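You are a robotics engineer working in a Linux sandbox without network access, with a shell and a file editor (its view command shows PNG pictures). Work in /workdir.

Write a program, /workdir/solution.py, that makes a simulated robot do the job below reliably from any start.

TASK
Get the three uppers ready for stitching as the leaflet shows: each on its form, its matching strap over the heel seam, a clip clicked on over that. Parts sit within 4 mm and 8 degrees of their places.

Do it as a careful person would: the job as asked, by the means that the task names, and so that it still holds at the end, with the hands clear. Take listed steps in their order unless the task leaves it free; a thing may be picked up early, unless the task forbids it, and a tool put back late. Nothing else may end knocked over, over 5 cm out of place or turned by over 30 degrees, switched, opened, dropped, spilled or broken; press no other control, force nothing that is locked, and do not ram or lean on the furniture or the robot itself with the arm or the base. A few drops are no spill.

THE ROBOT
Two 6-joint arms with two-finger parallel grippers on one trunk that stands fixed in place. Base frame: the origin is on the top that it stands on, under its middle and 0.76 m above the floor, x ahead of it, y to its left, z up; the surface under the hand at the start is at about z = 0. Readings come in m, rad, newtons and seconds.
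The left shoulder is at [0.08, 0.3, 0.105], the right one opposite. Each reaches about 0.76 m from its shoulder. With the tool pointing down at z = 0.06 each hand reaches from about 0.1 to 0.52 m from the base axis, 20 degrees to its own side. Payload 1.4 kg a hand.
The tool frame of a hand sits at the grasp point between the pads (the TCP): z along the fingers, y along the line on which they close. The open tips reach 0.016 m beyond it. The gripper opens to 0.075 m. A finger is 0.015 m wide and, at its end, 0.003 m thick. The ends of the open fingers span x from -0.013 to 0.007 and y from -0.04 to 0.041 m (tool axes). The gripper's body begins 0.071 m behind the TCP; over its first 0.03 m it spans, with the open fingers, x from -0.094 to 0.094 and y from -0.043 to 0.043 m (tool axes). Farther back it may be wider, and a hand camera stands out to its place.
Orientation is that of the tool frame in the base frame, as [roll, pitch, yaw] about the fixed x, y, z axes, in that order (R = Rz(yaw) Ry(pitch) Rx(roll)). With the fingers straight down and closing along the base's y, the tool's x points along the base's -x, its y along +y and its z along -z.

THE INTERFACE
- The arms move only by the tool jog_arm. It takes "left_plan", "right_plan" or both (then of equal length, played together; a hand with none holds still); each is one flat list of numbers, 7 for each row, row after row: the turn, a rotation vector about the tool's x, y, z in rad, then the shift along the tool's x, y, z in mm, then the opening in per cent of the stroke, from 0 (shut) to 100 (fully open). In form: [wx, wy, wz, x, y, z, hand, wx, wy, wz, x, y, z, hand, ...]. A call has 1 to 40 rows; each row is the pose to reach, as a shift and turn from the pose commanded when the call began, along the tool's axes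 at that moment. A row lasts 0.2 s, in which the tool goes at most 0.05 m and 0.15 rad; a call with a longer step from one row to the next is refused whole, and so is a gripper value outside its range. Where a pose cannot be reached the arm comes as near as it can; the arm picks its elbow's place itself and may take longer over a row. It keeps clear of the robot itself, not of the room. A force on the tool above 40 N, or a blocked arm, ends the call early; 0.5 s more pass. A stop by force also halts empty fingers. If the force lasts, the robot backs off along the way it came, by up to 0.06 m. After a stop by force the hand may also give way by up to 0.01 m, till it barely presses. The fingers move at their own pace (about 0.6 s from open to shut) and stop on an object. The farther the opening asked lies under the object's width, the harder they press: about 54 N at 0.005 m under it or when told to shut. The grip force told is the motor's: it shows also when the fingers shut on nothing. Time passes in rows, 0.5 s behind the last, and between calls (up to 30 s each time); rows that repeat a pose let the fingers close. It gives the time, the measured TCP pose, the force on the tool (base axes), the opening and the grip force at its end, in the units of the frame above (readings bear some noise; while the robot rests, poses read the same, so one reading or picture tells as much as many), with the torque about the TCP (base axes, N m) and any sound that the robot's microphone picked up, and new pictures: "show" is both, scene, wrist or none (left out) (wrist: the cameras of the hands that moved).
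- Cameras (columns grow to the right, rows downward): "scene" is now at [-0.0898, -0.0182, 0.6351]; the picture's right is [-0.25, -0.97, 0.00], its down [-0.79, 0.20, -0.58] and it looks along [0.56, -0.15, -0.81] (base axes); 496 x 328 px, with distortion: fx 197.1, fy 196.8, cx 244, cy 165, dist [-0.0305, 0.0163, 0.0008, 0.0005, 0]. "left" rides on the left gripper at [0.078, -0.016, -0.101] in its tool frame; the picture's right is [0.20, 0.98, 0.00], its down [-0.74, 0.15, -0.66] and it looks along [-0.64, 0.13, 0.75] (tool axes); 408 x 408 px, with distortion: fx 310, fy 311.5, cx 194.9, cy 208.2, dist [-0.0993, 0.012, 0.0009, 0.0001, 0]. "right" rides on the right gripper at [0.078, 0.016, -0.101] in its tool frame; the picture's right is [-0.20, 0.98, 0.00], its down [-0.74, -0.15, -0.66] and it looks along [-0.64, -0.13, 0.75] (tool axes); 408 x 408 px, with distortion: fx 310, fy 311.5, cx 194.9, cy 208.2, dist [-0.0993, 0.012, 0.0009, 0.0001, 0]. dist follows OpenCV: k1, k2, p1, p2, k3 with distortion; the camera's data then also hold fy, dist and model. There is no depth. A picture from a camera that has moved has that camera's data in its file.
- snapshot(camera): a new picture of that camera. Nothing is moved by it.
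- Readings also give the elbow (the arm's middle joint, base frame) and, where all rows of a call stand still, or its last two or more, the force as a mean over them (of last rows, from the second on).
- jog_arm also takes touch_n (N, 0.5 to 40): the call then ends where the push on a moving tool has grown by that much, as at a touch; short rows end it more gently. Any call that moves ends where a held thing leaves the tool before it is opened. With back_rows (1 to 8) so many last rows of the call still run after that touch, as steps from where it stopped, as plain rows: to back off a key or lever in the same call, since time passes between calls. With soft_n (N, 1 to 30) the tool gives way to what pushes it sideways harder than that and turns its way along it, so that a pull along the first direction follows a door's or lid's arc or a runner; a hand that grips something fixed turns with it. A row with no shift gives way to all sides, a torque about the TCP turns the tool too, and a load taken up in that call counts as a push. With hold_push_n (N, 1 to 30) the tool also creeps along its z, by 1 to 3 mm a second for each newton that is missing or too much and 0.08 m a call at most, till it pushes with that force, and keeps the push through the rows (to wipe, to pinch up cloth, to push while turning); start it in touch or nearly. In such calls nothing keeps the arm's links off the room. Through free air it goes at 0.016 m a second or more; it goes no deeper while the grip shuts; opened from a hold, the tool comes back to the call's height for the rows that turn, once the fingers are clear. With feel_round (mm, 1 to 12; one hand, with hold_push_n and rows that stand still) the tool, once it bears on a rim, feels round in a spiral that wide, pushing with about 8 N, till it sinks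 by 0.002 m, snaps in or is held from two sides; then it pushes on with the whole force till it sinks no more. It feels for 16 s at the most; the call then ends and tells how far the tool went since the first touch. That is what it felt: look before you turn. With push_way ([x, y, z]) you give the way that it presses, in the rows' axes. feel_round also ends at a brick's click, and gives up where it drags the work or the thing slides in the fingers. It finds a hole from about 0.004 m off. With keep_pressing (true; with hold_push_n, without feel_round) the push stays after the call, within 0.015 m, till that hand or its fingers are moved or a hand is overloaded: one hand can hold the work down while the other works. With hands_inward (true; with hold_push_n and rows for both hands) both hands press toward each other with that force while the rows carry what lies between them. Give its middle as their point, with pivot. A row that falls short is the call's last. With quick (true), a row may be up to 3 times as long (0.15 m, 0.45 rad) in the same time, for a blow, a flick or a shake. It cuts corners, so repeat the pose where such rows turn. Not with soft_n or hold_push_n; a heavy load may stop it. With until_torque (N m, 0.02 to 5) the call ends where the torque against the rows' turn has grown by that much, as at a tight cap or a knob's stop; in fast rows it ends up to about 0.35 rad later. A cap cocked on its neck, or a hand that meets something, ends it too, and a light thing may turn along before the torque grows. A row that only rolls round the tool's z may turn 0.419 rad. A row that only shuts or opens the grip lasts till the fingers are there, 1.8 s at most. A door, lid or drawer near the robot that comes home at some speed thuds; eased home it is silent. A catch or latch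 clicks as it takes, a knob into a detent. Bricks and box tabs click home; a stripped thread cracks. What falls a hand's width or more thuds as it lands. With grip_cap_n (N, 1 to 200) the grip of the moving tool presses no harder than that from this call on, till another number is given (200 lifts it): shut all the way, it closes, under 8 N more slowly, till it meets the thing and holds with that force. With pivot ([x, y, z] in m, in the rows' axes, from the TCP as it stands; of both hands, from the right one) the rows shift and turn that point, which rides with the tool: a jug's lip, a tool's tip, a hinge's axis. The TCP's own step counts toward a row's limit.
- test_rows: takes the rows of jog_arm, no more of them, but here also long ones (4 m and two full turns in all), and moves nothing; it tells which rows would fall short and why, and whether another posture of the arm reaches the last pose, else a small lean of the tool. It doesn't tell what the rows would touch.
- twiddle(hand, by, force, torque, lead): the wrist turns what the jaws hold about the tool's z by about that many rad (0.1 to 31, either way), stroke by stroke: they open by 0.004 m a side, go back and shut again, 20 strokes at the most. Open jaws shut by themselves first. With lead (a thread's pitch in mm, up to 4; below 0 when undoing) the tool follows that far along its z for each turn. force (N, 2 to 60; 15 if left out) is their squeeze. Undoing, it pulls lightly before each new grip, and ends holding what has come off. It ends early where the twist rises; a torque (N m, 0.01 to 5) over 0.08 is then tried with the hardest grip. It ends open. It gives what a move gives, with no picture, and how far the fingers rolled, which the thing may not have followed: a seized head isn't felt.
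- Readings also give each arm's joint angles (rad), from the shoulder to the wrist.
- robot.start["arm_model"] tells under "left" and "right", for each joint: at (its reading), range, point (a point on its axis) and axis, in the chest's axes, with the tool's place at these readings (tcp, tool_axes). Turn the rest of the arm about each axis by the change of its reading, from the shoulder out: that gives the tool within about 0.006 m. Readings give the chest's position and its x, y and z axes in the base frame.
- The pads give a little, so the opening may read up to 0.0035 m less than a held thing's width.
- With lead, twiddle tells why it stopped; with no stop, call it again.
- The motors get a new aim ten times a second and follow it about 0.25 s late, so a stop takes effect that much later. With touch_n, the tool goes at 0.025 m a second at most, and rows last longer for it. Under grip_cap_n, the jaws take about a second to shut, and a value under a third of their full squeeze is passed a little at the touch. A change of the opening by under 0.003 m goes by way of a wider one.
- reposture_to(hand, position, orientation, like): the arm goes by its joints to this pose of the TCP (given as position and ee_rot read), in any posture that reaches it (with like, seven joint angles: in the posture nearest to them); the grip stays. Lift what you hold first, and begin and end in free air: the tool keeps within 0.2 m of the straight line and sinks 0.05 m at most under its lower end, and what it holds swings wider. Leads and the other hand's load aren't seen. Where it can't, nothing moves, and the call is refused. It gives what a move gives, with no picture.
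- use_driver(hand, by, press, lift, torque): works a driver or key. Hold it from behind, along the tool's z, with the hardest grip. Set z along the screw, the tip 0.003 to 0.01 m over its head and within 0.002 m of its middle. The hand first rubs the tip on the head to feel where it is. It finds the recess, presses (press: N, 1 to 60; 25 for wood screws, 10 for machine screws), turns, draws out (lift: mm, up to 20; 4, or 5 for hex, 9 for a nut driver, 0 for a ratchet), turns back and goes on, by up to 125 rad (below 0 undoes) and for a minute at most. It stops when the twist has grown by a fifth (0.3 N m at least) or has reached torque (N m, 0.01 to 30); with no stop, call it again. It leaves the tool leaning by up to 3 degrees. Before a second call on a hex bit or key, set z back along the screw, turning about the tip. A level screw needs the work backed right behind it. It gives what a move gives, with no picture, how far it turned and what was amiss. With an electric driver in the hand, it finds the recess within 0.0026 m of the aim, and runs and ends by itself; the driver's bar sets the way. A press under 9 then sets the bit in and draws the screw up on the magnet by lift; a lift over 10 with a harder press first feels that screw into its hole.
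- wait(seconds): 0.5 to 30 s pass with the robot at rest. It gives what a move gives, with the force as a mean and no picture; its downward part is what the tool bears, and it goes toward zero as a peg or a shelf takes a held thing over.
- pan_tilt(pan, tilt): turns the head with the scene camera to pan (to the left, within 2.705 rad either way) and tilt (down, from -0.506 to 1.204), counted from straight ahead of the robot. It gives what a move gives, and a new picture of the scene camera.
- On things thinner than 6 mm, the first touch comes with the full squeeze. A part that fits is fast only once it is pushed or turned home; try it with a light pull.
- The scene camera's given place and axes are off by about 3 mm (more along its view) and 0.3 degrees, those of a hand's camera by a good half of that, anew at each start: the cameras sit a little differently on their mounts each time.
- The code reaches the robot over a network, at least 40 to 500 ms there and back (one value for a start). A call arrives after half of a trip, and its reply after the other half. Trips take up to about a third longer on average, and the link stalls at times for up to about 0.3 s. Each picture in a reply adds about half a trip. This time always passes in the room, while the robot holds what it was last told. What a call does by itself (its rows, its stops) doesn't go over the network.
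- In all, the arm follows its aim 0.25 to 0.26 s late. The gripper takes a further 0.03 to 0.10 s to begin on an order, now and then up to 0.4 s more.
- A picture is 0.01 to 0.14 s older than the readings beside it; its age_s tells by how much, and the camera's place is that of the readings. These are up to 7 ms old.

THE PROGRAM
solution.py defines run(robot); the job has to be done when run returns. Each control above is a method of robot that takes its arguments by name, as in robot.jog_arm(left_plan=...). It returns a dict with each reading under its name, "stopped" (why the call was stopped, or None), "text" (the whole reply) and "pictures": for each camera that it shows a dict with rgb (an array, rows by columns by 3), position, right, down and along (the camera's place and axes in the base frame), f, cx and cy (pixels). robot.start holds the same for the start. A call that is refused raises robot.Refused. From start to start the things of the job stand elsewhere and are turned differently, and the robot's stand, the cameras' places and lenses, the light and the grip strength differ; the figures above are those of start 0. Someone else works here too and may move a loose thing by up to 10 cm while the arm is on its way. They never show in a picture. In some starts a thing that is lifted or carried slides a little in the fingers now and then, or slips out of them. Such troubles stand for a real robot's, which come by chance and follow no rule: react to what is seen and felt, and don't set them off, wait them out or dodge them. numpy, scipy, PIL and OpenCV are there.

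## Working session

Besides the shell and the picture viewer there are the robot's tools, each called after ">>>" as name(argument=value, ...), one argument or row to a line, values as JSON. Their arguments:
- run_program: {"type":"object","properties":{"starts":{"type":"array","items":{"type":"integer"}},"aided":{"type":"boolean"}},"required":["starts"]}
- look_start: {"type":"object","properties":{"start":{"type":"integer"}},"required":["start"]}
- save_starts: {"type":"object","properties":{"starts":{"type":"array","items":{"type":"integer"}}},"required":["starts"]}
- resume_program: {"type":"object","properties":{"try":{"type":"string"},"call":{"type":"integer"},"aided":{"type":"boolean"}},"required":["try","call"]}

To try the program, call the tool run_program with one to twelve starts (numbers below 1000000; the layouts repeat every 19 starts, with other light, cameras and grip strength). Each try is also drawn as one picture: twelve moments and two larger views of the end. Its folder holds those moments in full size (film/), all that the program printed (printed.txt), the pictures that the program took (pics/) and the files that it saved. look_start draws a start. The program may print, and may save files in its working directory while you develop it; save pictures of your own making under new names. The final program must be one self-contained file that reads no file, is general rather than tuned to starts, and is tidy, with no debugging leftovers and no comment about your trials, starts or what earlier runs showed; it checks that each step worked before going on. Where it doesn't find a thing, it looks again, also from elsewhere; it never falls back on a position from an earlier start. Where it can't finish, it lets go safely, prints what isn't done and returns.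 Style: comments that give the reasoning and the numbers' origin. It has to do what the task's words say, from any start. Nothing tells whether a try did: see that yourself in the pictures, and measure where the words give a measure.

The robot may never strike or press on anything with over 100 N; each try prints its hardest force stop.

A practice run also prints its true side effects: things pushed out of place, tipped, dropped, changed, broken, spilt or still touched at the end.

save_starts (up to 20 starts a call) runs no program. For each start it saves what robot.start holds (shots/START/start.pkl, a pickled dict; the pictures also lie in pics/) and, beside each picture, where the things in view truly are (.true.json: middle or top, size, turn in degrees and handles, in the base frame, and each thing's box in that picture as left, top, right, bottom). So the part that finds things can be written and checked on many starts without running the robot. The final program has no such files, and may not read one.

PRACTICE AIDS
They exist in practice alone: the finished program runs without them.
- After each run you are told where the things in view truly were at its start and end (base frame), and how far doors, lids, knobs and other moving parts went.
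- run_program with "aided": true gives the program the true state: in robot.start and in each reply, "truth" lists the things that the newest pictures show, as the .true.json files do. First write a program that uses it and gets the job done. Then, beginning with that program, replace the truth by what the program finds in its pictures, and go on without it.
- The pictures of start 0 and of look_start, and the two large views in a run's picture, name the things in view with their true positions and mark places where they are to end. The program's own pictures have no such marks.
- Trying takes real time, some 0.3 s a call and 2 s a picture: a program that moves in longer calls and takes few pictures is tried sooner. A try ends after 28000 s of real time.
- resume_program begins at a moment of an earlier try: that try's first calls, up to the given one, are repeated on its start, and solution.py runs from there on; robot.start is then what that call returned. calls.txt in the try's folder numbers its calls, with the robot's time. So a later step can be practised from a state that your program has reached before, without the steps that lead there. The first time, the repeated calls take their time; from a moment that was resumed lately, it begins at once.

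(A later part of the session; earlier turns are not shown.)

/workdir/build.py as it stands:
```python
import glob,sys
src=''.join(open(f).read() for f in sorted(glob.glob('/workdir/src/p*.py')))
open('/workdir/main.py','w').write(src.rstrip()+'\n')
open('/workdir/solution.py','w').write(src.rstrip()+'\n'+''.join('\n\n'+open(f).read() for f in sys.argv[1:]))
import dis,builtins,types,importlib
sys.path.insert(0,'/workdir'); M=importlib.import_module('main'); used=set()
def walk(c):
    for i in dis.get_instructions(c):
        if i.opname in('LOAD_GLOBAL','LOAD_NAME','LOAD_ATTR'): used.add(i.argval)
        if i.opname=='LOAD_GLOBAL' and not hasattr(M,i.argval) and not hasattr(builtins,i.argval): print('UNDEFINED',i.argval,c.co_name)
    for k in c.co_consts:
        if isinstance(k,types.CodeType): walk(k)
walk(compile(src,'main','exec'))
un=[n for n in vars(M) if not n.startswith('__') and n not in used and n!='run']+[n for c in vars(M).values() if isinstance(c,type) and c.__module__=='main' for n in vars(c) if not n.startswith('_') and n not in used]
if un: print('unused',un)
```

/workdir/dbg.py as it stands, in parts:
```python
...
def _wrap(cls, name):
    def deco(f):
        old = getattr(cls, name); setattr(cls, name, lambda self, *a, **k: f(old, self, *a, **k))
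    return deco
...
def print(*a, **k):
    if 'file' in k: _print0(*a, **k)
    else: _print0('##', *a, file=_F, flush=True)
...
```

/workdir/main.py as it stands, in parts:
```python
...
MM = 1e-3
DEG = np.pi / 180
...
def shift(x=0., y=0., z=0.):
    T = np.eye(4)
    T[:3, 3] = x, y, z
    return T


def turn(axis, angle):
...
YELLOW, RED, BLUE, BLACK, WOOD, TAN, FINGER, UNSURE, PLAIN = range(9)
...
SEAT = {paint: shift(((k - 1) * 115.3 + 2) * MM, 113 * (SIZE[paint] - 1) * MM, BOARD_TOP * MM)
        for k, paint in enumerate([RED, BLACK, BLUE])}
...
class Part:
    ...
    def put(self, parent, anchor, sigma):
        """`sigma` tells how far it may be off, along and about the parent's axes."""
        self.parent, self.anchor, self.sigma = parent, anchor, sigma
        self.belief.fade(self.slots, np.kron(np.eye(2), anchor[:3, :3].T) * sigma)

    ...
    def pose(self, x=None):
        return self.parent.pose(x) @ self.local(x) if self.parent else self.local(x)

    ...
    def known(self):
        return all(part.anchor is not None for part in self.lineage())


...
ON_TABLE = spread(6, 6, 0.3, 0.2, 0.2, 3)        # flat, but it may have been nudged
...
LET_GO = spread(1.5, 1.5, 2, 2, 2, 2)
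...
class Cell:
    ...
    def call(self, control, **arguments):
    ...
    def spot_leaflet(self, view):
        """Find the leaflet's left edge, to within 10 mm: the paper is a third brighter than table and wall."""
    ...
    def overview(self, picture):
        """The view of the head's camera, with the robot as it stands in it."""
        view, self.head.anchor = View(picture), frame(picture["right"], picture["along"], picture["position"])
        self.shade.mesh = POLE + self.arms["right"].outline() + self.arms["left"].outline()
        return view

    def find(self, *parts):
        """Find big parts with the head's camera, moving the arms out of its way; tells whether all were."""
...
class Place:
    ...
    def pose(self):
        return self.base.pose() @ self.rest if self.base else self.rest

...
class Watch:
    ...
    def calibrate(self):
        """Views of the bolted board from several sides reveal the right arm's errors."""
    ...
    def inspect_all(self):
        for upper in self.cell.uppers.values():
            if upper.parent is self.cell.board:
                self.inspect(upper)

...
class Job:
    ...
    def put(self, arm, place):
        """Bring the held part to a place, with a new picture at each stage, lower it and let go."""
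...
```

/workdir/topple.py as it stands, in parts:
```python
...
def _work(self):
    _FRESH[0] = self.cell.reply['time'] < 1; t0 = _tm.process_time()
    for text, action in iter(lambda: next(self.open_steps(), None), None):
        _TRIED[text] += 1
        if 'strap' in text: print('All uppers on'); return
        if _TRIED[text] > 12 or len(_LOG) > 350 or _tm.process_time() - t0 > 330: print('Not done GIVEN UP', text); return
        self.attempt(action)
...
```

```bash
cd /workdir && cat src/p4b_kinds.py | sed -n 1,246p
```

```text
# --------------------------------------------------------------------------------- handling

# How far a part may be from where it was last seen, by what it rests on.
ON_TABLE = spread(6, 6, 0.3, 0.2, 0.2, 3)        # flat, but it may have been nudged
ON_FORM = spread(0.7, 0.7, 0.15, 0.1, 0.1, 0.4)  # an upper has 1.5 mm of play round its form
ON_EDGE = spread(2, 0.5, 0.3, 2, 1, 1.5)         # straps and clips slide along what they hang on
FALLEN = spread(1.5, 1.5, 1, 4, 4, 4)            # a strap or clip that lies anyhow
LET_GO = spread(1.5, 1.5, 2, 2, 2, 2)
ASTRAY = spread(5, 5, 6, 6, 6, 4)

# A strap's fold rests on the rim, at the seam: half a wall in from the heel's outside and 0.5 mm
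# more, since the wall curves away under its edges.  The clip rests on the fold.
HOOK = {paint: shift(-1.8 * MM * size, (-120.2 * size + WALL / 2 + 0.5) * MM, 56.1 * MM * size)
        for paint, size in SIZE.items()}
CLIP_SEAT = shift(z=STRAP_THICKNESS * MM)

STROKE = 0.075
# The hand's pose in the part's axes before and after the pads have closed, the part's width there,
# the opening to come with, and a cost that ranks the grips; one more move of a part costs 1.
Grip = namedtuple("Grip", "pose hold span opening cost")


PAD = shift(1.4 * MM, 0, 11 * MM)  # where the pads take small parts: 5 mm from their tips


def pinch(height, thickness, width, yaw, lean):
    """A grip at this height of a strap or clip (mm), across its thickness or its width."""
    T = up(pointing(yaw, lean) @ inverse(PAD), height * MM)
    span = (width if yaw % 180 else thickness) * MM
    # At a lean of -35 degrees the camera looks down the part's length and sees next to nothing of it.
    return Grip(T, T, span, span + 14 * MM,
                abs(lean - 10) / 150 + 0.3 * (yaw % 180 > 0) + 3 * ramp(-abs(lean + 35), -35, 0) ** 2)


def top_pinches(section, shoulder=-np.inf):
    """Grips near the top, with the pads above a thicker `shoulder` (mm).

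    Those across the width and those that lean far get a fallen part upright again."""
    grips, pad = [], MM * np.array([(-3.8, 0, 15.9), (6.6, 0, 15.9), (6.9, 0, 4), (-14.6, 0, 4)])  # its last 12 mm
    for yaw, lean in itertools.product((0, 180, 90, 270), [*range(-60, 61, 5), -70, 70, -80, 80, -95, 95]):
        grip = pinch(*section, yaw, lean)
        T = up(grip.pose, 0 if yaw % 180 else max(0, shoulder * MM - moved(grip.pose, pad)[:, 2].min()))
        grips.append(grip._replace(pose=T, hold=T))
    return grips


def side_pinches(*sections):
    """Grips from all sides at these sections."""
    return [pinch(*section, yaw, lean)
            for section in sections for yaw in (0, 180, 90, 270) for lean in range(-180, 180, 15)]


def end_pinches(top, bottom, sides):
    """Grips from end to end (mm), coming from these sides (degrees; 0 is that of the long leg).

    They take a part that lies along a wall, and can roll it over."""
    poses = [shift(z=(top + bottom) / 2 * MM) @ turn(Z, side * DEG) @ turn(X, 90 * DEG) @ pointing(yaw, 0)
             @ inverse(PAD) @ shift(z=-2.5 * MM) for side in sides for yaw in (0, 180)]
    return [Grip(T, T, (top - bottom) * MM, (top - bottom + 12) * MM, 1) for T in poses]


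def roughened(grips):
    """These grips opened less, off centre or askew, for tight corners: the closing pads shove and turn the part."""
    rough = []
    for grip, twist, slant, (x, y) in itertools.product(
            grips, (0, 17, -17, 34, -34), (0, 12, -12, 23, -23), [(0, 0), (4, 0), (-4, 0), (0, 3), (0, -3)]):
        askew, hold = np.hypot(twist, slant), grip.hold @ shift(x * MM)
        if askew < 30 or grip.span < 0.02:  # a long part would slip off the pads
            pose = hold @ PAD @ turn(Z, twist * DEG) @ turn(X, slant * DEG) @ shift(y=y * MM) @ inverse(PAD)
            rough.append(Grip(pose, hold, grip.span, grip.span + (7 + askew / 5) * MM,
                              1 + askew / 60 + abs(x) / 10 + abs(y) / 5 + 10 * grip.span))
    return rough


def waist_grips():
    """Grips across an upper's waist, low down where the walls are upright, from behind the heel or the toe.

    Far out the arm can only come at a slant; the closing pads then roll the upper by half of it.
    Nearer the heel the hand can lean more without touching the rim, and so reaches 50 mm farther still."""
    waist, heel = shift(0, -0.035, 0.023), shift(0, -0.075, 0.028)
    stances = [(waist, yaw, lean, 0.1 * (yaw < 0)) for yaw in (90, -90) for lean in (8, 0, 16, -8, 22)]
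    stances += [(heel, 90, lean, 1) for lean in (8, 22, 32)]
    return [Grip(*[spot @ turn(Y, angle * DEG) @ pointing(yaw, lean) for angle in (slant, slant / 2)], 0.054, STROKE,
                 cost + abs(lean - 8) / 100 + (slant / 12) ** 2)
            for spot, yaw, lean, cost in stances for slant in (0, 8, -8, 15, -15, 22, -22)]


def wall_pinches():
    """A last resort for an upper that lies against another: grips of one side wall, above the form's top.

    The wall leans in by 5 degrees there, and the gripper reads 2 mm on it."""
    grips = []
    for side, yaw, lean, slant in itertools.product((1, -1), (90, -90), (8, -8, 22), (0, 12, -12)):
        wall = shift(0.025 * side, -0.055, 0.036) @ turn(Y, -5 * side * DEG)
        pose, hold = [wall @ turn(Y, angle * DEG) @ pointing(yaw, lean) for angle in (slant, 0)]
        grips.append(Grip(pose, hold, 2 * MM, 24 * MM, 4 + abs(lean - 8) / 100 + (slant / 12) ** 2))
    return grips


def toppled_grips():
    """Grips for a toppled upper, each with the roll (degrees) at which it sets the upper down.

    On its side it is taken across the top wall, from foot to rim, and rights itself from under 54 degrees.
    On its back it is taken by the heel and flipped.  The wrist can do that only with the camera on the toe's
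    side; from the other, it turns the upper round for it."""
    for way, slant in itertools.product((1, -1), (0, 8, -8, 15, -15, 22, -22)):
        stances = [(shift(0, -0.072, 0.024), 180, 0.054, lean, 180 * (way > 0)) for lean in (40, 25, 10, 0)]
        stances += [(shift(0.016 * side, -0.01, 0.019), 90 * side, 0.037, lean, -40 * side)
                    for side in (1, -1) for lean in (0, 20, -20)]
        for spot, side, span, lean, roll in stances:
            pose, hold = [spot @ turn(Y, (side + angle) * DEG) @ pointing(90 * way, lean * way) @ inverse(PAD)
                          for angle in (slant, slant / 2)]
            yield Grip(pose, hold, span, span + 0.021, (slant / 12) ** 2 + abs(roll) / 60), roll


def flipping(upper, grip):
    """The hand's poses that flip an upper off its back, in the axes in which it comes to stand.

    The toe is swung under, 18 degrees past the plumb line, and set on the table.  Then the heel goes down round
    it and turns between the pads.  That arc is drawn out by 20 mm, so that the toe drags and cannot jam."""
    toe, swung = upper.mesh.points[:, 1].max(), turn(X, -72 * DEG) @ grip.hold @ PAD
    for pitch in np.arange(90, 0, -12) * DEG:
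        pads = shift(y=toe + 0.013 * pitch) @ turn(X, -pitch) @ shift(y=-toe) @ grip.hold @ PAD
        steeper = max(np.arccos(-swung[2, 2]) - 30 * DEG - 1.5 * pitch, 0)  # keeps the hand 45 mm off the table
        yield shift(*(pads - swung)[:3, 3]) @ swung @ turn(Y, -steeper * np.sign(swung[0, 1])) @ inverse(PAD)


def landing(upper, grip, roll):
    """The hand's poses that set a toppled upper down, from one that is clear of the table to one that backs away."""
    poses = [resting(upper, rolled(roll)) @ grip.hold] * 2 if roll else list(flipping(upper, grip))
    return np.array([up(poses[0], 0.025), *poses[1:], poses[-1] @ shift(z=-0.04)])


def lying(side, tipped):
    """A strap or clip turned about its length and tipped over along x (degrees); side 0 is that of the long leg."""
    return turn(Y, tipped * DEG) @ turn(Z, (side + 90) * DEG)


def rolled(roll):
    """An upper rolled about its length (degrees).  On its back, the high heel tips it by 6.5 degrees."""
    return turn(X, -6.5 * DEG * ramp(abs(roll), 100, 150)) @ turn(Y, roll * DEG)


@dataclass(eq=False)
class Kind:
    """How a kind of part is handled."""

    grips: list
    rough: list          # more grips, for a part that has fallen
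    give: float          # to clear what is under the fingers, a grip may be taken so much higher
    fall: float          # and the part let go so much higher
    hovers: tuple        # the heights from which the hand looks before it takes the part
    approach: list       # and each (height, way back from the toe) from which it looks before it lowers it
    stride: float        # how far it is lowered in one call
    slip: np.ndarray     # how it may shift in the hand
    rests: list          # how it can lie on the table
    rolls: tuple = (0,)  # by how many degrees about its length it may be off that when it is let go


# A form is 15 mm high and narrows toward its top, so it guides an upper that is let go over it.
UPPER_KIND = Kind(
    grips=waist_grips() + wall_pinches(), rough=[], give=16 * MM, fall=16 * MM,
    hovers=(0.065, 0.042), approach=[(0.035, 0), (0.018, 0)], stride=4 * MM,
    slip=spread(2, 0.5, 3, 1.5, 2.5, 1.5), rests=[rolled(roll) for roll in (0, 110, -110, 180)])
# The long leg (44 mm) goes down outside the heel first and then comes in, till the short one (22 mm) is over the rim.
STRAP_KIND = Kind(
    grips=top_pinches((-4.3, 8.4, 15)), give=6 * MM, fall=13 * MM,
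    rough=(side_pinches((-4.3, 8.4, 15), (-11, 8.5, 15), (-17, 8.7, 15))
           + end_pinches(1.9, -44, range(-105, 106, 15)) + end_pinches(1.9, -22, range(150, 211, 15))),
    hovers=(0.04, 0.018), approach=[(0.057, 0.006), (0.028, 0.004), (0.027, 0)], stride=2.5 * MM,
    slip=spread(0.4, 0.3, 2, 1.5, 3, 1.5), rests=[lying(90, 90), lying(-90, 90), lying(0, 88.5), lying(180, 93)])
# The pads take the tab and stay 2.8 mm clear of the bow.  A clip on its face must be rolled onto its side first.
CLIP_ENDS = end_pinches(14.9, -16.5, range(0, 360, 15))
CLIP_KIND = Kind(
    grips=top_pinches((9, 4.9, 12), shoulder=4.5) + CLIP_ENDS, give=6 * MM, fall=5 * MM,
    rough=side_pinches((10, 4.9, 12), (-4, 13.2, 13)) + CLIP_ENDS,
    hovers=(0.04, 0.016), approach=[(0.035, 0), (0.02, 0)], stride=2 * MM, slip=spread(0.4, 0.3, 2, 1.5, 3, 1.5),
    rests=[lying(90, 90), lying(-90, 90), lying(0, 104), lying(180, 104), lying(0, 0)], rolls=(0, 25, -25))


def resting(part, T, height=0.):
    """Pose T, raised or lowered till the part stands on a surface of this height."""
    return up(T, height - moved(T, part.mesh.points)[:, 2].min())


# ------------------------------------------------------------------------------------- room

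def lattice(x, y, z):
    """Points about 25 mm apart on the surface of a block (mm)."""
    axes = [np.linspace(low, high, int((high - low) / 25) + 2) for low, high in (x, y, z)]
    points = np.array(list(itertools.product(*axes)))
    return MM * points[((points == points.min(0)) | (points == points.max(0))).any(1)]


# The fingers' rail, its crank, the gripper's body with the camera, and the wrist (tool axes).  By the
# torque when it touches, the crank's end comes to 53 mm of the grasp point; it needs less margin.
BODY = np.vstack([lattice((-60, 14), (-62, 62), (-75, -55)), lattice((-94, -75), (-43, 43), (-71, -57)),
                  lattice((-94, 94), (-43, 43), (-120, -71)), lattice((-85, 0), (-40, 40), (-220, -150))])


@functools.cache
def finger_points(span, opening):
    """Points round the room that the fingers sweep between these two widths (tool axes)."""
    cuts = np.array(FINGER_CUTS) * MM
    z = np.linspace(cuts[0, 0], cuts[-1, 0], 30)
    low, high, inner, outer = [np.interp(z, cuts[:, 0], column) for column in cuts[:, 1:].T]
    edges = [(k, x) for k in range(30) for x in np.linspace(low[k], high[k], 5 if k == 29 else 2)]
    return np.array([(x, way * y, z[k]) for k, x in edges for way in (1, -1)
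                     for y in np.linspace(span / 2 + inner[k], opening / 2 + outer[k] + MM, 6)])


def clearance(points, boxes):
    """Each point's distance from the nearest box (pose, low corner, high corner); negative inside."""
    least, columns = np.inf, points.reshape(-1, 3).T.copy()
    for T, low, high in boxes:
        out = abs(T[:3, :3].T @ (columns - moved(T, (low + high) / 2)[:, None])) - (high - low)[:, None] / 2
        least = np.minimum(least, np.linalg.norm(np.maximum(out, 0), axis=0) + np.minimum(out.max(0), 0))
    return least.reshape(points.shape[:-1])


class Relief:
    """The height of the things over each square millimetre of the table."""

    CORNER = np.float32([-0.2, -1])

    def __init__(self, things):
        self.exact = np.zeros((1700, 1000), np.float32)
        faces = np.vstack([moved(thing.pose(), thing.mesh.points)[thing.mesh.faces] for thing in things])
        faces = faces[np.cross(faces[:, 1] - faces[:, 0], faces[:, 2] - faces[:, 0])[:, 2] > 0]
        tops = faces[..., 2].max(1)
        for k in np.argsort(tops):
            cv2.fillConvexPoly(self.exact, np.round((faces[k, :, :2] - self.CORNER) / MM).astype(np.int32), tops[k])
        self.widened = cv2.dilate(self.exact, np.ones((25, 25)))  # to close the gaps between BODY's points
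        self.narrowed = cv2.erode(self.exact, np.ones((9, 9)))  # what a fallen part surely lies on, not beside

    def sunk(self, points, heights):
        """How deep the deepest of each set of points lies under these heights; negative if all are above."""
        flat = (points[..., :2].reshape(-1, points.shape[-2], 2).astype(np.float32) - self.CORNER) * np.float32(1 / MM)
        return (cv2.remap(heights, flat, None, cv2.INTER_NEAREST).reshape(points.shape[:-1]) - points[..., 2]).max(-1)

    def lift(self, T, grip):
        """How much higher a hand at T must be for its fingers to clear things by 1 mm, its body by 8."""
        return np.maximum(np.maximum(self.sunk(moved(T, finger_points(grip.span, grip.opening)), self.exact) + MM, 0),
                          self.sunk(moved(T, BODY), self.widened) + 8 * MM)
```

```bash
cd /workdir && cat >> topple.py <<'EOF'
@_wrap(Job, 'prepare')
def _(old, self):
    t = self.cell.robot.start['time']
    if t > 1 and not self.cell.board.known():
        x, y = (342.2, -285.7) if t < 250 else (342.7, -278.7) if t < 400 else (344, -228)
        self.cell.board.put(None, shift(x * MM, y * MM) @ turn(Z, -90 * DEG), ON_TABLE)
        for upper in self.cell.uppers.values(): upper.lost_at = self.cell.board.pose()
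        self.cell.find(self.cell.holder)
        self.cell.spot_leaflet(self.cell.overview(self.cell.call("pan_tilt", pan=0, tilt=0.98)["pictures"]["scene"]))
        for paint in (BLACK, BLUE): self.cell.uppers[paint].put(self.cell.board, SEAT[paint], LET_GO)
        try: self.watch.calibrate()
        except Trouble as e: print('calib', e); self.cell.board.put(None, shift(x * MM, y * MM) @ turn(Z, -90 * DEG), ON_TABLE)
        self.calibrated = True
        self.watch.inspect_all()
        return
    old(self)
EOF
sed -i 's/_tm.process_time() - t0 > 330/_tm.process_time() - t0 > 240/; s/len(_LOG) > 350/len(_LOG) > 220/' topple.py && python3 build.py dbg.py topple.py
```

```text
unused ['poses', 'shifts']
```

>>> resume_program(
  try="033_start84",
  call=114,
)

```text
start 84: the program ran to its end; ended at 500 s after 141 calls; force stops 0; side effects: none; picture: runs/036_start84/film.png
truly, at the start (base frame, m): red moulded upper middle [0.422, -0.599, 0.027], turned 172.0 degrees; black moulded upper middle [0.297, -0.03, 0.028], turned -87.0 degrees; blue moulded upper middle [0.269, 0.156, 0.029], turned -44.0 degrees; binding clip middle [0.17, -0.568, 0.04], turned -58.0 degrees; binding clip middle [0.195, -0.608, 0.04], turned -58.0 degrees; binding clip middle [0.219, -0.648, 0.04], turned -58.0 degrees; gel heel pad middle [0.375, 0.42, 0.018], turned -90.0 degrees; white bow middle [0.45, 0.425, 0.005], turned -82.0 degrees; forefoot cushion middle [0.313, 0.42, 0.017], turned -90.0 degrees; leaflet middle [0.598, -0.236, 0.135], turned -91.0 degrees; parts rest middle [0.3, 0.462, 0.008], turned -90.0 degrees; right insole middle [0.295, 0.5, 0.017], turned -90.0 degrees; right cup sole middle [0.3, 0.597, 0.007], turned -88.0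 degrees; strap holder middle [0.216, -0.595, 0.032], turned -58.0 degrees
truly, at the end (base frame, m): red moulded upper middle [0.341, -0.166, 0.039], turned -90.0 degrees; red folded strap middle [0.262, -0.622, 0.043], turned -58.0 degrees; black moulded upper middle [0.345, -0.279, 0.04], turned -90.0 degrees; black folded strap middle [0.212, -0.542, 0.043], turned -58.0 degrees; blue moulded upper middle [0.349, -0.394, 0.041], turned -90.0 degrees; blue folded strap middle [0.237, -0.582, 0.043], turned -58.0 degrees; binding clip middle [0.17, -0.568, 0.04], turned -58.0 degrees; binding clip middle [0.195, -0.608, 0.04], turned -58.0 degrees; binding clip middle [0.219, -0.648, 0.04], turned -58.0 degrees; right insole middle [0.295, 0.5, 0.017], turned -90.0 degrees; forefoot cushion middle [0.313, 0.42, 0.017], turned -90.0 degrees; parts rest middle [0.3, 0.462, 0.008], turned -90.0 degrees; steel shank middle [0.24, 0.42, 0.017], turned -90.0 degrees; strap holder middle [0.216, -0.595, 0.032], turned -58.0 degrees; gel heel pad middle [0.375, 0.42, 0.018], turned -90.0 degrees; right cup sole middle [0.3, 0.597, 0.007], turned -88.0 degrees
red upper has moved. | All uppers on
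```

```bash
cd /workdir && ls runs | tail -1 && grep "^##\|search" runs/036_start84/trace.txt | cut -c1-200 | head -70
```

```text
036_start84
  search1 c1 holder False 3s
  search2 c3 holder True 1s 37/37 34/34 41/42 33/33 33/40 None [ 215.2 -593.9    0.    -0.     0.   -57.9] sig 0.3
  search3 c6 board True 1s 137/142 135/139 149/153 134/139 166/173 None [ 344.2 -283.7    0.    -0.     0.   -90.1] sig 0.1
## inspect black upper [-1.3  1.8  0.   0.   0.   0. ]
## inspect blue upper [-2.1  1.2  0.   0.   0.  -0.3]
  search11 c22 red upper True 1s 8/8 2/8 7/13 4/11 4/15 None [ 386.6 -500.2   -0.    -0.    -0.    45.7] sig 0.3
  search13 c24 red upper True 19s 55/143 30/81 31/366 65/168 13/73 147/209 35/120 38/146 None [ 366.5 -473.4   42.8 -143.9  -62.1   11. ] sig 6.0
  search15 c26 red upper True 19s 40/175 39/149 49/196 48/179 105/258 687/692 79/297 72/358 None [ 349.7 -464.2   68.5 -138.4  -57.3    3.1] sig 6.0
## take upright red upper [ 341.6 -453.    44.9] [-132.4  -28.6 -169.7]
## take red upper right Hh40 from None [ 349.7 -464.2   68.5 -138.4  -57.3    3.1]
## hold red upper [ 0.3  0.2 -1.2 -0.2  0.7  0.4]
  search20 c48 red upper False 1s
  search21 c50 red upper True 1s 26/29 21/31 21/31 17/29 21/29 None [ 363.1 -705.7    0.     0.     0.   152.5] sig 0.3
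## take red upper right h16 from None [ 363.1 -705.7    0.     0.     0.   152.5]
  search24 c53 red upper True 17s 86/204 39/181 4/261 19/227 394/396 2/355 12/304 393/394 None [ 349.8 -702.    43.4 -167.    46.6   -3.1] sig 6.0
## Trouble: the red upper has moved.
## take upright red upper [ 350.1 -697.6   16.4] [ 148.9   -6.9 -179.8]
## take red upper right Ht-25 from None [ 349.8 -702.    43.4 -167.    46.6   -3.1]
## hold red upper [ 0.5  0.   0.   0.3 -0.1  0.2]
  search29 c85 red upper False 1s
  search30 c87 red upper True 1s 23/23 23/23 14/24 13/24 19/25 None [ 401.3 -694.4   -0.     0.    -0.  -178.2] sig 0.3
## take red upper right h16 from None [ 401.3 -694.4   -0.     0.    -0.  -178.2]
## hold red upper [-0.6 -2.4 -0.9 -0.2 -0.   0.1]
## put red upper on board [ 332.8 -162.9   12.1   -0.     0.   -89.6] tilt 0
## hold red upper [-0.8 -2.4 -0.8 -0.2 -0.1  0.2]
## hold red upper [-0.8 -2.4 -0.9 -0.2  0.   0.1]
## let go red upper off [-0.6  0.8  3.   0.1  0.1  0. ]
## inspect red upper [0.5 0.3 0.  0.  0.  0. ]
## All uppers on
## calls 129 cpu 81 time 499.7
```

View /workdir/runs/036_start84/film.png

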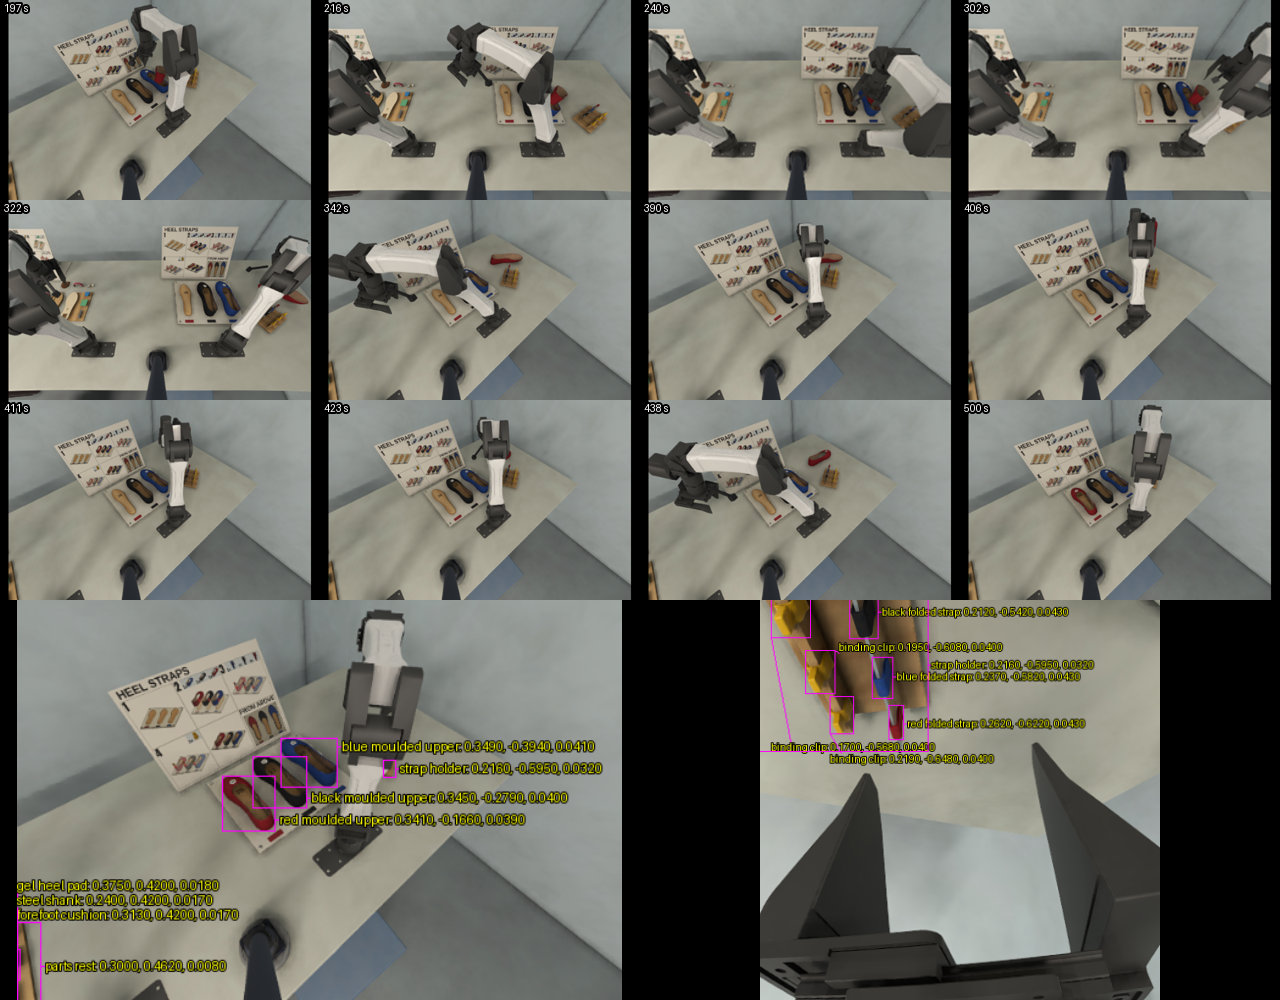

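```bash
cd /workdir && awk '/Ht-25/{on=1} on' runs/036_start84/trace.txt | grep "^c" | head -40 | cut -c1-140; sed -n '110,125p' runs/028_start65/trace.txt | cut -c1-160; sed -n '214,230p' runs/029_start66/trace.txt | cut -c1-160
```

```text
c54 t376 r n30 [ 387.3 -645.6  121.4] F [ 3.1 -1.8  0.8] w74.7
c55 t378 r n2 [ 384.2 -643.8  127.9] F [ 1.7  0.5 -0.1] w74.7
c57 t380 r n5 [ 386.1 -638.4   88. ] F [ 0.9 -0.2  1. ] w74.7
c58 t381 r n1 [ 386.2 -639.3   79.1] F [-3.4  1.2 -0.5] w74.7
c59 t382 r n1 [ 387.3 -639.7   81.8] F [-2.   0.7 -0.3] w74.7
c61 t383 r n1 [ 388.1 -637.7   72.2] F [ 2.  -2.9 -0.1] w74.7
c62 t384 r n1 [ 388.2 -636.8   58.1] F [ 2.7 -1.   0.2] w74.7
c63 t385 r n1 [ 389.2 -635.3   47.9] F [ 2.2 -1.9  0.3] w74.7
c64 t386 r n1 [ 389.9 -635.1   40.7] F [ 0.5 -2.3 -0.2] w74.7
c65 t387 r n1 [ 389.5 -635.2   39.1] F [ 1.6 -1.2  0.9] w74.7
c67 t388 r n1 [ 389.1 -633.8   35.5] F [ 3.1 -2.2 -0.4] w74.7
c68 t389 r n1 [ 389.5 -633.5   39.7] F [ 0.4  0.  -0.4] w74.7
c69 t390 r n3 [ 389.8 -632.6   38.9] F [ 1.2 -0.1  1.4] w51.8
c70 t392 r n6 [ 389.  -632.4   70.5] F [-1.2  0.1 -1. ] w51.7
c72 t400 r n30 [ 410.6 -831.9  301.5] F [ 2.2 -3.   0.9] w51.7
c73 t402 r n5 [ 410.  -850.   207.4] F [0.7 0.4 0.6] w51.7
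c74 t404 r n8 [ 408.4 -801.7  191.3] F [ 2.2 -1.9  1.1] w51.7
c75 t406 r n7 [ 411.8 -762.9  189.6] F [ 1.2 -1.   0.1] w51.7
c76 t409 r n7 [ 409.3 -724.   186.8] F [ 0.2 -1.4  2.9] w51.7
c77 t411 r n8 [ 406.8 -694.   181.1] F [ 0.5 -0.4  6.6] w51.7
c78 t414 r n11 [ 409.7 -658.9  163.2] F [-1.5  3.  12.4] w51.8
c79 t417 r n11 [ 393.1 -618.6   40. ] F [-0.2 -0.4  4. ] w51.7
c80 t419 r n5 [ 398.5 -619.6   39.4] F [-1.8  0.9  5.1] w51.7
c81 t420 r n3 [ 395.9 -607.1   23. ] F [ 0.1 -0.8  0.2] w74.6
c82 t422 r n6 [ 408.6 -595.1   73.4] F [-1.7  1.  -0.4] w74.6
c83 t425 r n8 [ 408.6 -594.1  125.2] F [-0.4  0.  -0.4] w74.6
c84 t428 r n10 [ 254.8 -528.6  171.6] F [ 0.5 -0.5  0.1] w74.6
c86 t436 r n26 [346.3  44.2 173.6] F [-0.3  0.4  0.1] w74.6
c88 t446 r n30 [ 402.9 -657.3  140. ] F [ 2.3 -2.   0.9] w74.6
c89 t447 r n2 [ 401.  -658.9  110.7] F [-1.9  1.6 -1.9] w74.6
c91 t450 r n5 [ 396.  -657.7   66.4] F [ 0.5 -0.8  0.3] w74.6
c92 t451 r n1 [ 396.8 -656.9   65. ] F [ 2.6 -2.7  1.9] w74.6
c94 t452 r n1 [ 396.6 -653.8   46.6] F [ 2.4 -2.8  0.6] w74.6
c95 t453 r n1 [ 396.4 -655.4   38.3] F [ 0.9 -1.7  0.2] w74.6
c96 t454 r n1 [ 396.9 -656.8   26.7] F [ 2.7 -1.9  0.1] w74.6
c97 t455 r n1 [ 397.6 -656.9   27.5] F [-0.9  1.   0.1] w74.6
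c98 t456 r n1 [ 398.7 -656.8   26. ] F [-0.1  1.2  0.3] w74.6
c99 t457 r n1 [ 397.8 -656.2   22.3] F [ 2.7 -1.3  1. ] w74.6
c100 t458 r n1 [ 395.9 -655.2   22.7] F [-0.1  0.8  0.1] w74.6
c102 t459 r n1 [ 395.8 -656.2   23.6] F [-2.4  2.4 -1.4] w74.6
## FORCED drop red upper row 20
c87 t232 r n26 [ 329.5 -193.5  136.1] F [-0.1  0.6  0.8] w0.1
## Trouble: the red upper has left the fingers.
c88 t236 r n14 [ 253.9 -529.7  168.4] F [ 0.3  0.  -0.3] w0.1
  search35 c89 red upper False 3s
c90 t246 r n26 [349.2  46.7 170.2] F [-0.5 -1.9  0. ] w0.1
  search36 c91 red upper False 3s
c92 t254 l n13 [202.7 694.3 171.3] F [-0.1 -1.  -0.4] w75.0
c93 t261 r n29 [ 171.6 -705.1  172.9] F [ 0.6  1.8 -0.6] w0.1
  search37 c94 red upper False 2s
c95 t272 r n30 [334.9  49.8 202.1] F [-0.4 -0.4 -1.4] w0.1
c96 t274 r n6 [214.1 122.9 170.9] F [1.4 3.1 1.3] w0.1
  search38 c97 red upper False 0s
c98 t281 r n15 [ 340.3 -168.8  164.9] F [0.6 0.9 1. ] w75.0
  fit39 c99 board:135/225 fingers:139/139 cam [-0.4 -0.4  1.  -0.6  0.2  0.2]
c100 t287 r n23 [ 344.3 -252.8  188.9] F [-0.2  0.3  0.3] w75.0
## hold red upper [ 0.2  0.7  1.4  0.1 -3.7 -0.5]
## put red upper on board [ 340.9 -114.8   12.    -0.     0.1  -90.1] tilt 0
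## FORCED drop red upper row 15
c175 t547 r n21 [ 355.3 -244.   167.7] F [ 0.1 -0.8 -0.4] w0.0
## Trouble: the red upper has left the fingers.
c176 t551 r n13 [ 257.3 -529.9  167.5] F [0.5 0.6 0.5] w0.0
  search61 c177 red upper False 3s 7/13 3/9 4/4 3/4 3/6
c178 t562 r n26 [345.5  44.  168.4] F [-0.5 -0.3 -1.2] w0.0
  search62 c179 red upper False 3s 0/0 0/0 0/0 0/0 0/3
c180 t570 l n11 [203.8 693.7 171.3] F [1.1 1.3 0.5] w74.8
c181 t578 r n30 [ 171.8 -703.2  172. ] F [ 1.1 -2.7  1. ] w0.0
c182 t579 r n1 [ 168.5 -705.2  171.1] F [ 1.1 -3.3  1.2] w0.0
  search63 c183 red upper False 3s 8/16 3/5 3/6 3/10 10/15
c184 t592 r n30 [333.2  51.6 206.3] F [-1.3  0.  -0.5] w0.0
c185 t594 r n6 [212.7 124.6 166.1] F [1.4 1.7 0.8] w0.0
  search64 c186 red upper False 0s
c187 t602 r n17 [ 372.4 -230.2  166.6] F [0.9 0.5 0.6] w75.0
```

>>> resume_program(
  try="029_start66",
  call=176,
)

```text
start 66: the program ran to its end; ended at 898 s after 150 calls; force stops 0; side effects: none; picture: runs/037_start66/film.png
truly, at the start (base frame, m): red moulded upper middle [0.484, -0.551, 0.027], turned -179.0 degrees; black moulded upper middle [0.336, 0.01, 0.028], turned -86.0 degrees; blue moulded upper middle [0.288, 0.151, 0.029], turned -101.0 degrees; blue folded strap middle [0.254, -0.512, 0.043], turned -68.0 degrees; binding clip middle [0.19, -0.487, 0.04], turned -68.0 degrees; binding clip middle [0.207, -0.53, 0.04], turned -68.0 degrees; binding clip middle [0.225, -0.574, 0.04], turned -68.0 degrees; gel heel pad middle [0.375, 0.47, 0.018], turned -90.0 degrees; white bow middle [0.45, 0.475, 0.005], turned -82.0 degrees; leaflet middle [0.598, -0.194, 0.135], turned -88.0 degrees; parts rest middle [0.3, 0.512, 0.008], turned -90.0 degrees; right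 insole middle [0.295, 0.55, 0.017], turned -90.0 degrees; strap holder middle [0.23, -0.521, 0.032], turned -68.0 degrees; right cup sole middle [0.3, 0.647, 0.007], turned -88.0 degrees
truly, at the end (base frame, m): red moulded upper middle [0.341, -0.115, 0.039], turned -90.0 degrees; red folded strap middle [0.271, -0.555, 0.043], turned -68.0 degrees; black moulded upper middle [0.343, -0.229, 0.04], turned -90.0 degrees; black folded strap middle [0.236, -0.468, 0.043], turned -68.0 degrees; blue moulded upper middle [0.348, -0.345, 0.041], turned -90.0 degrees; blue folded strap middle [0.254, -0.512, 0.043], turned -68.0 degrees; binding clip middle [0.207, -0.53, 0.04], turned -68.0 degrees; binding clip middle [0.225, -0.574, 0.04], turned -68.0 degrees; forefoot cushion middle [0.313, 0.47, 0.017], turned -90.0 degrees; strap holder middle [0.23, -0.521, 0.032], turned -68.0 degrees; gel heel pad middle [0.375, 0.47, 0.018], turned -90.0 degrees; steel shank middle [0.24, 0.47, 0.017], turned -90.0 degrees; parts rest middle [0.3, 0.512, 0.008], turned -90.0 degrees; right insole middle [0.295, 0.55, 0.017], turned -90.0 degrees; white bow middle [0.45, 0.475, 0.005], turned -82.0 degrees; right cup sole middle [0.3, 0.647, 0.007], turned -88.0 degrees
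All uppers on
```

```bash
cd /workdir && ls runs | tail -1 && grep "^##\|search" runs/037_start66/trace.txt | cut -c1-200 | head -70; grep "^##" runs/028_start65/trace.txt | cut -c1-120 | sed -n 15,40p; grep -n "^c11[0-9] " runs/028_start65/trace.txt | cut -c1-120
```

```text
037_start66
  search1 c1 holder False 4s
  search2 c3 holder True 1s 16/17 21/23 21/25 27/29 3/16 None [ 233.8 -520.2   -0.    -0.    -0.   -70.6] sig 0.3
  search3 c6 board True 1s 83/137 86/137 165/187 69/169 164/182 None [ 343.1 -228.4    0.     0.    -0.   -90. ] sig 0.1
## inspect black upper [-1.2  1.4  0.   0.   0.   0.2]
## inspect blue upper [16.2  1.8  7.7 -0.8 13.6  3.1]
## take blue upper right h8 from board [ 344.9 -364.8   19.8   10.    11.2  -86.4]
## hold blue upper [-0.7 -0.7  0.5  0.1  0.3  0.1]
## put blue upper on board [ 343.5 -348.6   12.1   -0.     0.   -89.9] tilt 0
## hold blue upper [-0.9 -0.7  0.5  0.1  0.4  0.1]
## hold blue upper [-0.9 -0.6  0.6  0.2  0.1  0.2]
## let go blue upper off [ 0.   2.1  1.1  0.4 -0.1 -0.2]
## inspect blue upper [-0.2  1.1  0.   0.   0.  -0.4]
  search21 c58 red upper False 1s 3/14 4/5 4/5 11/16 3/4
  search22 c60 red upper False 1s 0/0 0/0 0/0 0/0 0/0
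  search23 c63 red upper False 1s 4/16 3/4 11/19 3/5 8/16
  search24 c66 red upper False 0s
  search27 c70 red upper True 20s 25/137 12/131 28/184 25/186 104/223 68/247 301/301 301/302 302/302 110/359 None [ 473.7 -226.4   58.2 -164.7  -25.8   47.5] sig 6.0
  search29 c72 red upper True 19s 14/133 18/129 25/262 22/246 37/188 96/279 364/367 38/261 365/369 364/366 None [ 471.8 -225.7   59.3 -165.4  -25.5   47.5] sig 6.0
## take upright red upper [ 455.4 -225.1   37.4] [-165.3  -10.4  149.3]
## take red upper right Ht0s22 from None [ 471.8 -225.7   59.3 -165.4  -25.5   47.5]
## hold red upper [ 1.  -0.2  0.9 -1.2 -7.6  0.6]
  search34 c101 red upper True 1s 30/32 31/32 31/34 33/34 20/34 None [422.3 176.8  -0.    0.   -0.  -40.3] sig 0.3
## take red upper right Hh22 from None [422.3 176.8  -0.    0.   -0.  -40.3]
## hold red upper [0.3 0.9 1.5 0.5 0.2 0.1]
## put red upper on board [ 337.5 -115.6   12.    -0.    -0.   -90. ] tilt 0
## hold red upper [-0.5  1.6  0.8  0.3  0.5  1.2]
## hold red upper [-0.7  1.5  0.9  0.4  0.4  1.3]
## let go red upper off [-1.4  0.   0.6  0.1  0.1  0. ]
## inspect red upper [-0.7  0.5  0.   0.   0.  -0. ]
## All uppers on
## calls 141 cpu 71 time 898.2
## put red upper on board [ 340.1 -167.1   12.1   -0.     0.1  -89.7] tilt 0
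## FORCED drop red upper row 20
## Trouble: the red upper has left the fingers.
## take red upper right h8s-8 from None [ 379.4 -224.5   30.1  -23.1  -25.1  -94.1]
## Trouble: the red upper is not where it was.
## Trouble: the red upper is nowhere to be seen.
## inspect black upper [ 0.7  1.3  0.   0.   0.  -0.7]
## inspect blue upper [ 0.9  2.6  1.4  0.2  0.2 -0.7]
## Trouble: the red upper is nowhere to be seen.
## take blue upper right h8 from board [ 348.7 -397.    13.3    0.2    0.1  -90.7]
## hold blue upper [-0.7 -0.3  1.5  0.4 -0.2  0.7]
## put blue upper on board [ 346.1 -396.    11.9   -0.1    0.1  -89.9] tilt 0
## hold blue upper [-0.9 -0.3  1.5  0.4 -0.1  0.7]
## hold blue upper [-0.9 -0.3  1.5  0.5 -0.3  0.7]
## let go blue upper off [ 0.2  1.2  0.7  0.3 -0.1  0.1]
## inspect blue upper [ 0.   1.3  0.   0.   0.  -0.2]
## inspect black upper [ 0.9  1.2  0.   0.   0.  -0.8]
## inspect blue upper [ 0.2  1.6  0.   0.   0.  -0.1]
## Trouble: the red upper is nowhere to be seen.
## inspect black upper [ 0.6  1.3  0.   0.   0.  -0.8]
## inspect blue upper [ 0.1  1.5  0.   0.   0.  -0.1]
## Trouble: the red upper is nowhere to be seen.
## inspect black upper [ 0.7  1.1  0.   0.   0.  -0.8]
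## inspect blue upper [ 0.5  1.7  0.   0.   0.  -0.1]
## Trouble: the red upper is nowhere to be seen.
## inspect black upper [ 0.8  1.3  0.   0.   0.  -0.8]
139:c110 t328 r n1 [ 345.8 -209.    81.9] F [2.3 1.8 2.3] w75.0
140:c111 t329 r n1 [ 342.9 -207.8   71.1] F [0.4 0.3 0.2] w75.0
141:c112 t330 r n1 [ 345.9 -210.4   62.8] F [ 0.1 -0.6  1.6] w74.9
142:c113 t330 r n1 [ 346.  -210.4   62.5] F [-0.6  0.8  2.8] w74.9
143:c114 t331 r n1 [ 346.1 -210.4   62.2] F [0.7 0.3 6.9] w74.5
144:c115 t332 r n1 [ 346.  -210.7   61.9] F [0.7 2.6 7.9] w74.5
145:c116 t333 r n1 [ 345.4 -211.    62.5] F [-1.6  0.2  2.9] w74.6
151:c118 t350 r n6 [ 344.6 -211.7   94.4] F [-1.2 -1.1 -0.5] w74.7
152:c119 t354 r n15 [ 250.9 -528.1  170.4] F [ 0.6 -0.9 -0.5] w74.7
```

```bash
cd /workdir && python3 build.py && cp -r src bak/src038 && cp solution.py bak/solution038.py && grep -c "" solution.py && grep -n "development\|open(\|pickle" solution.py
```

```text
unused ['poses', 'shifts']
2149
```

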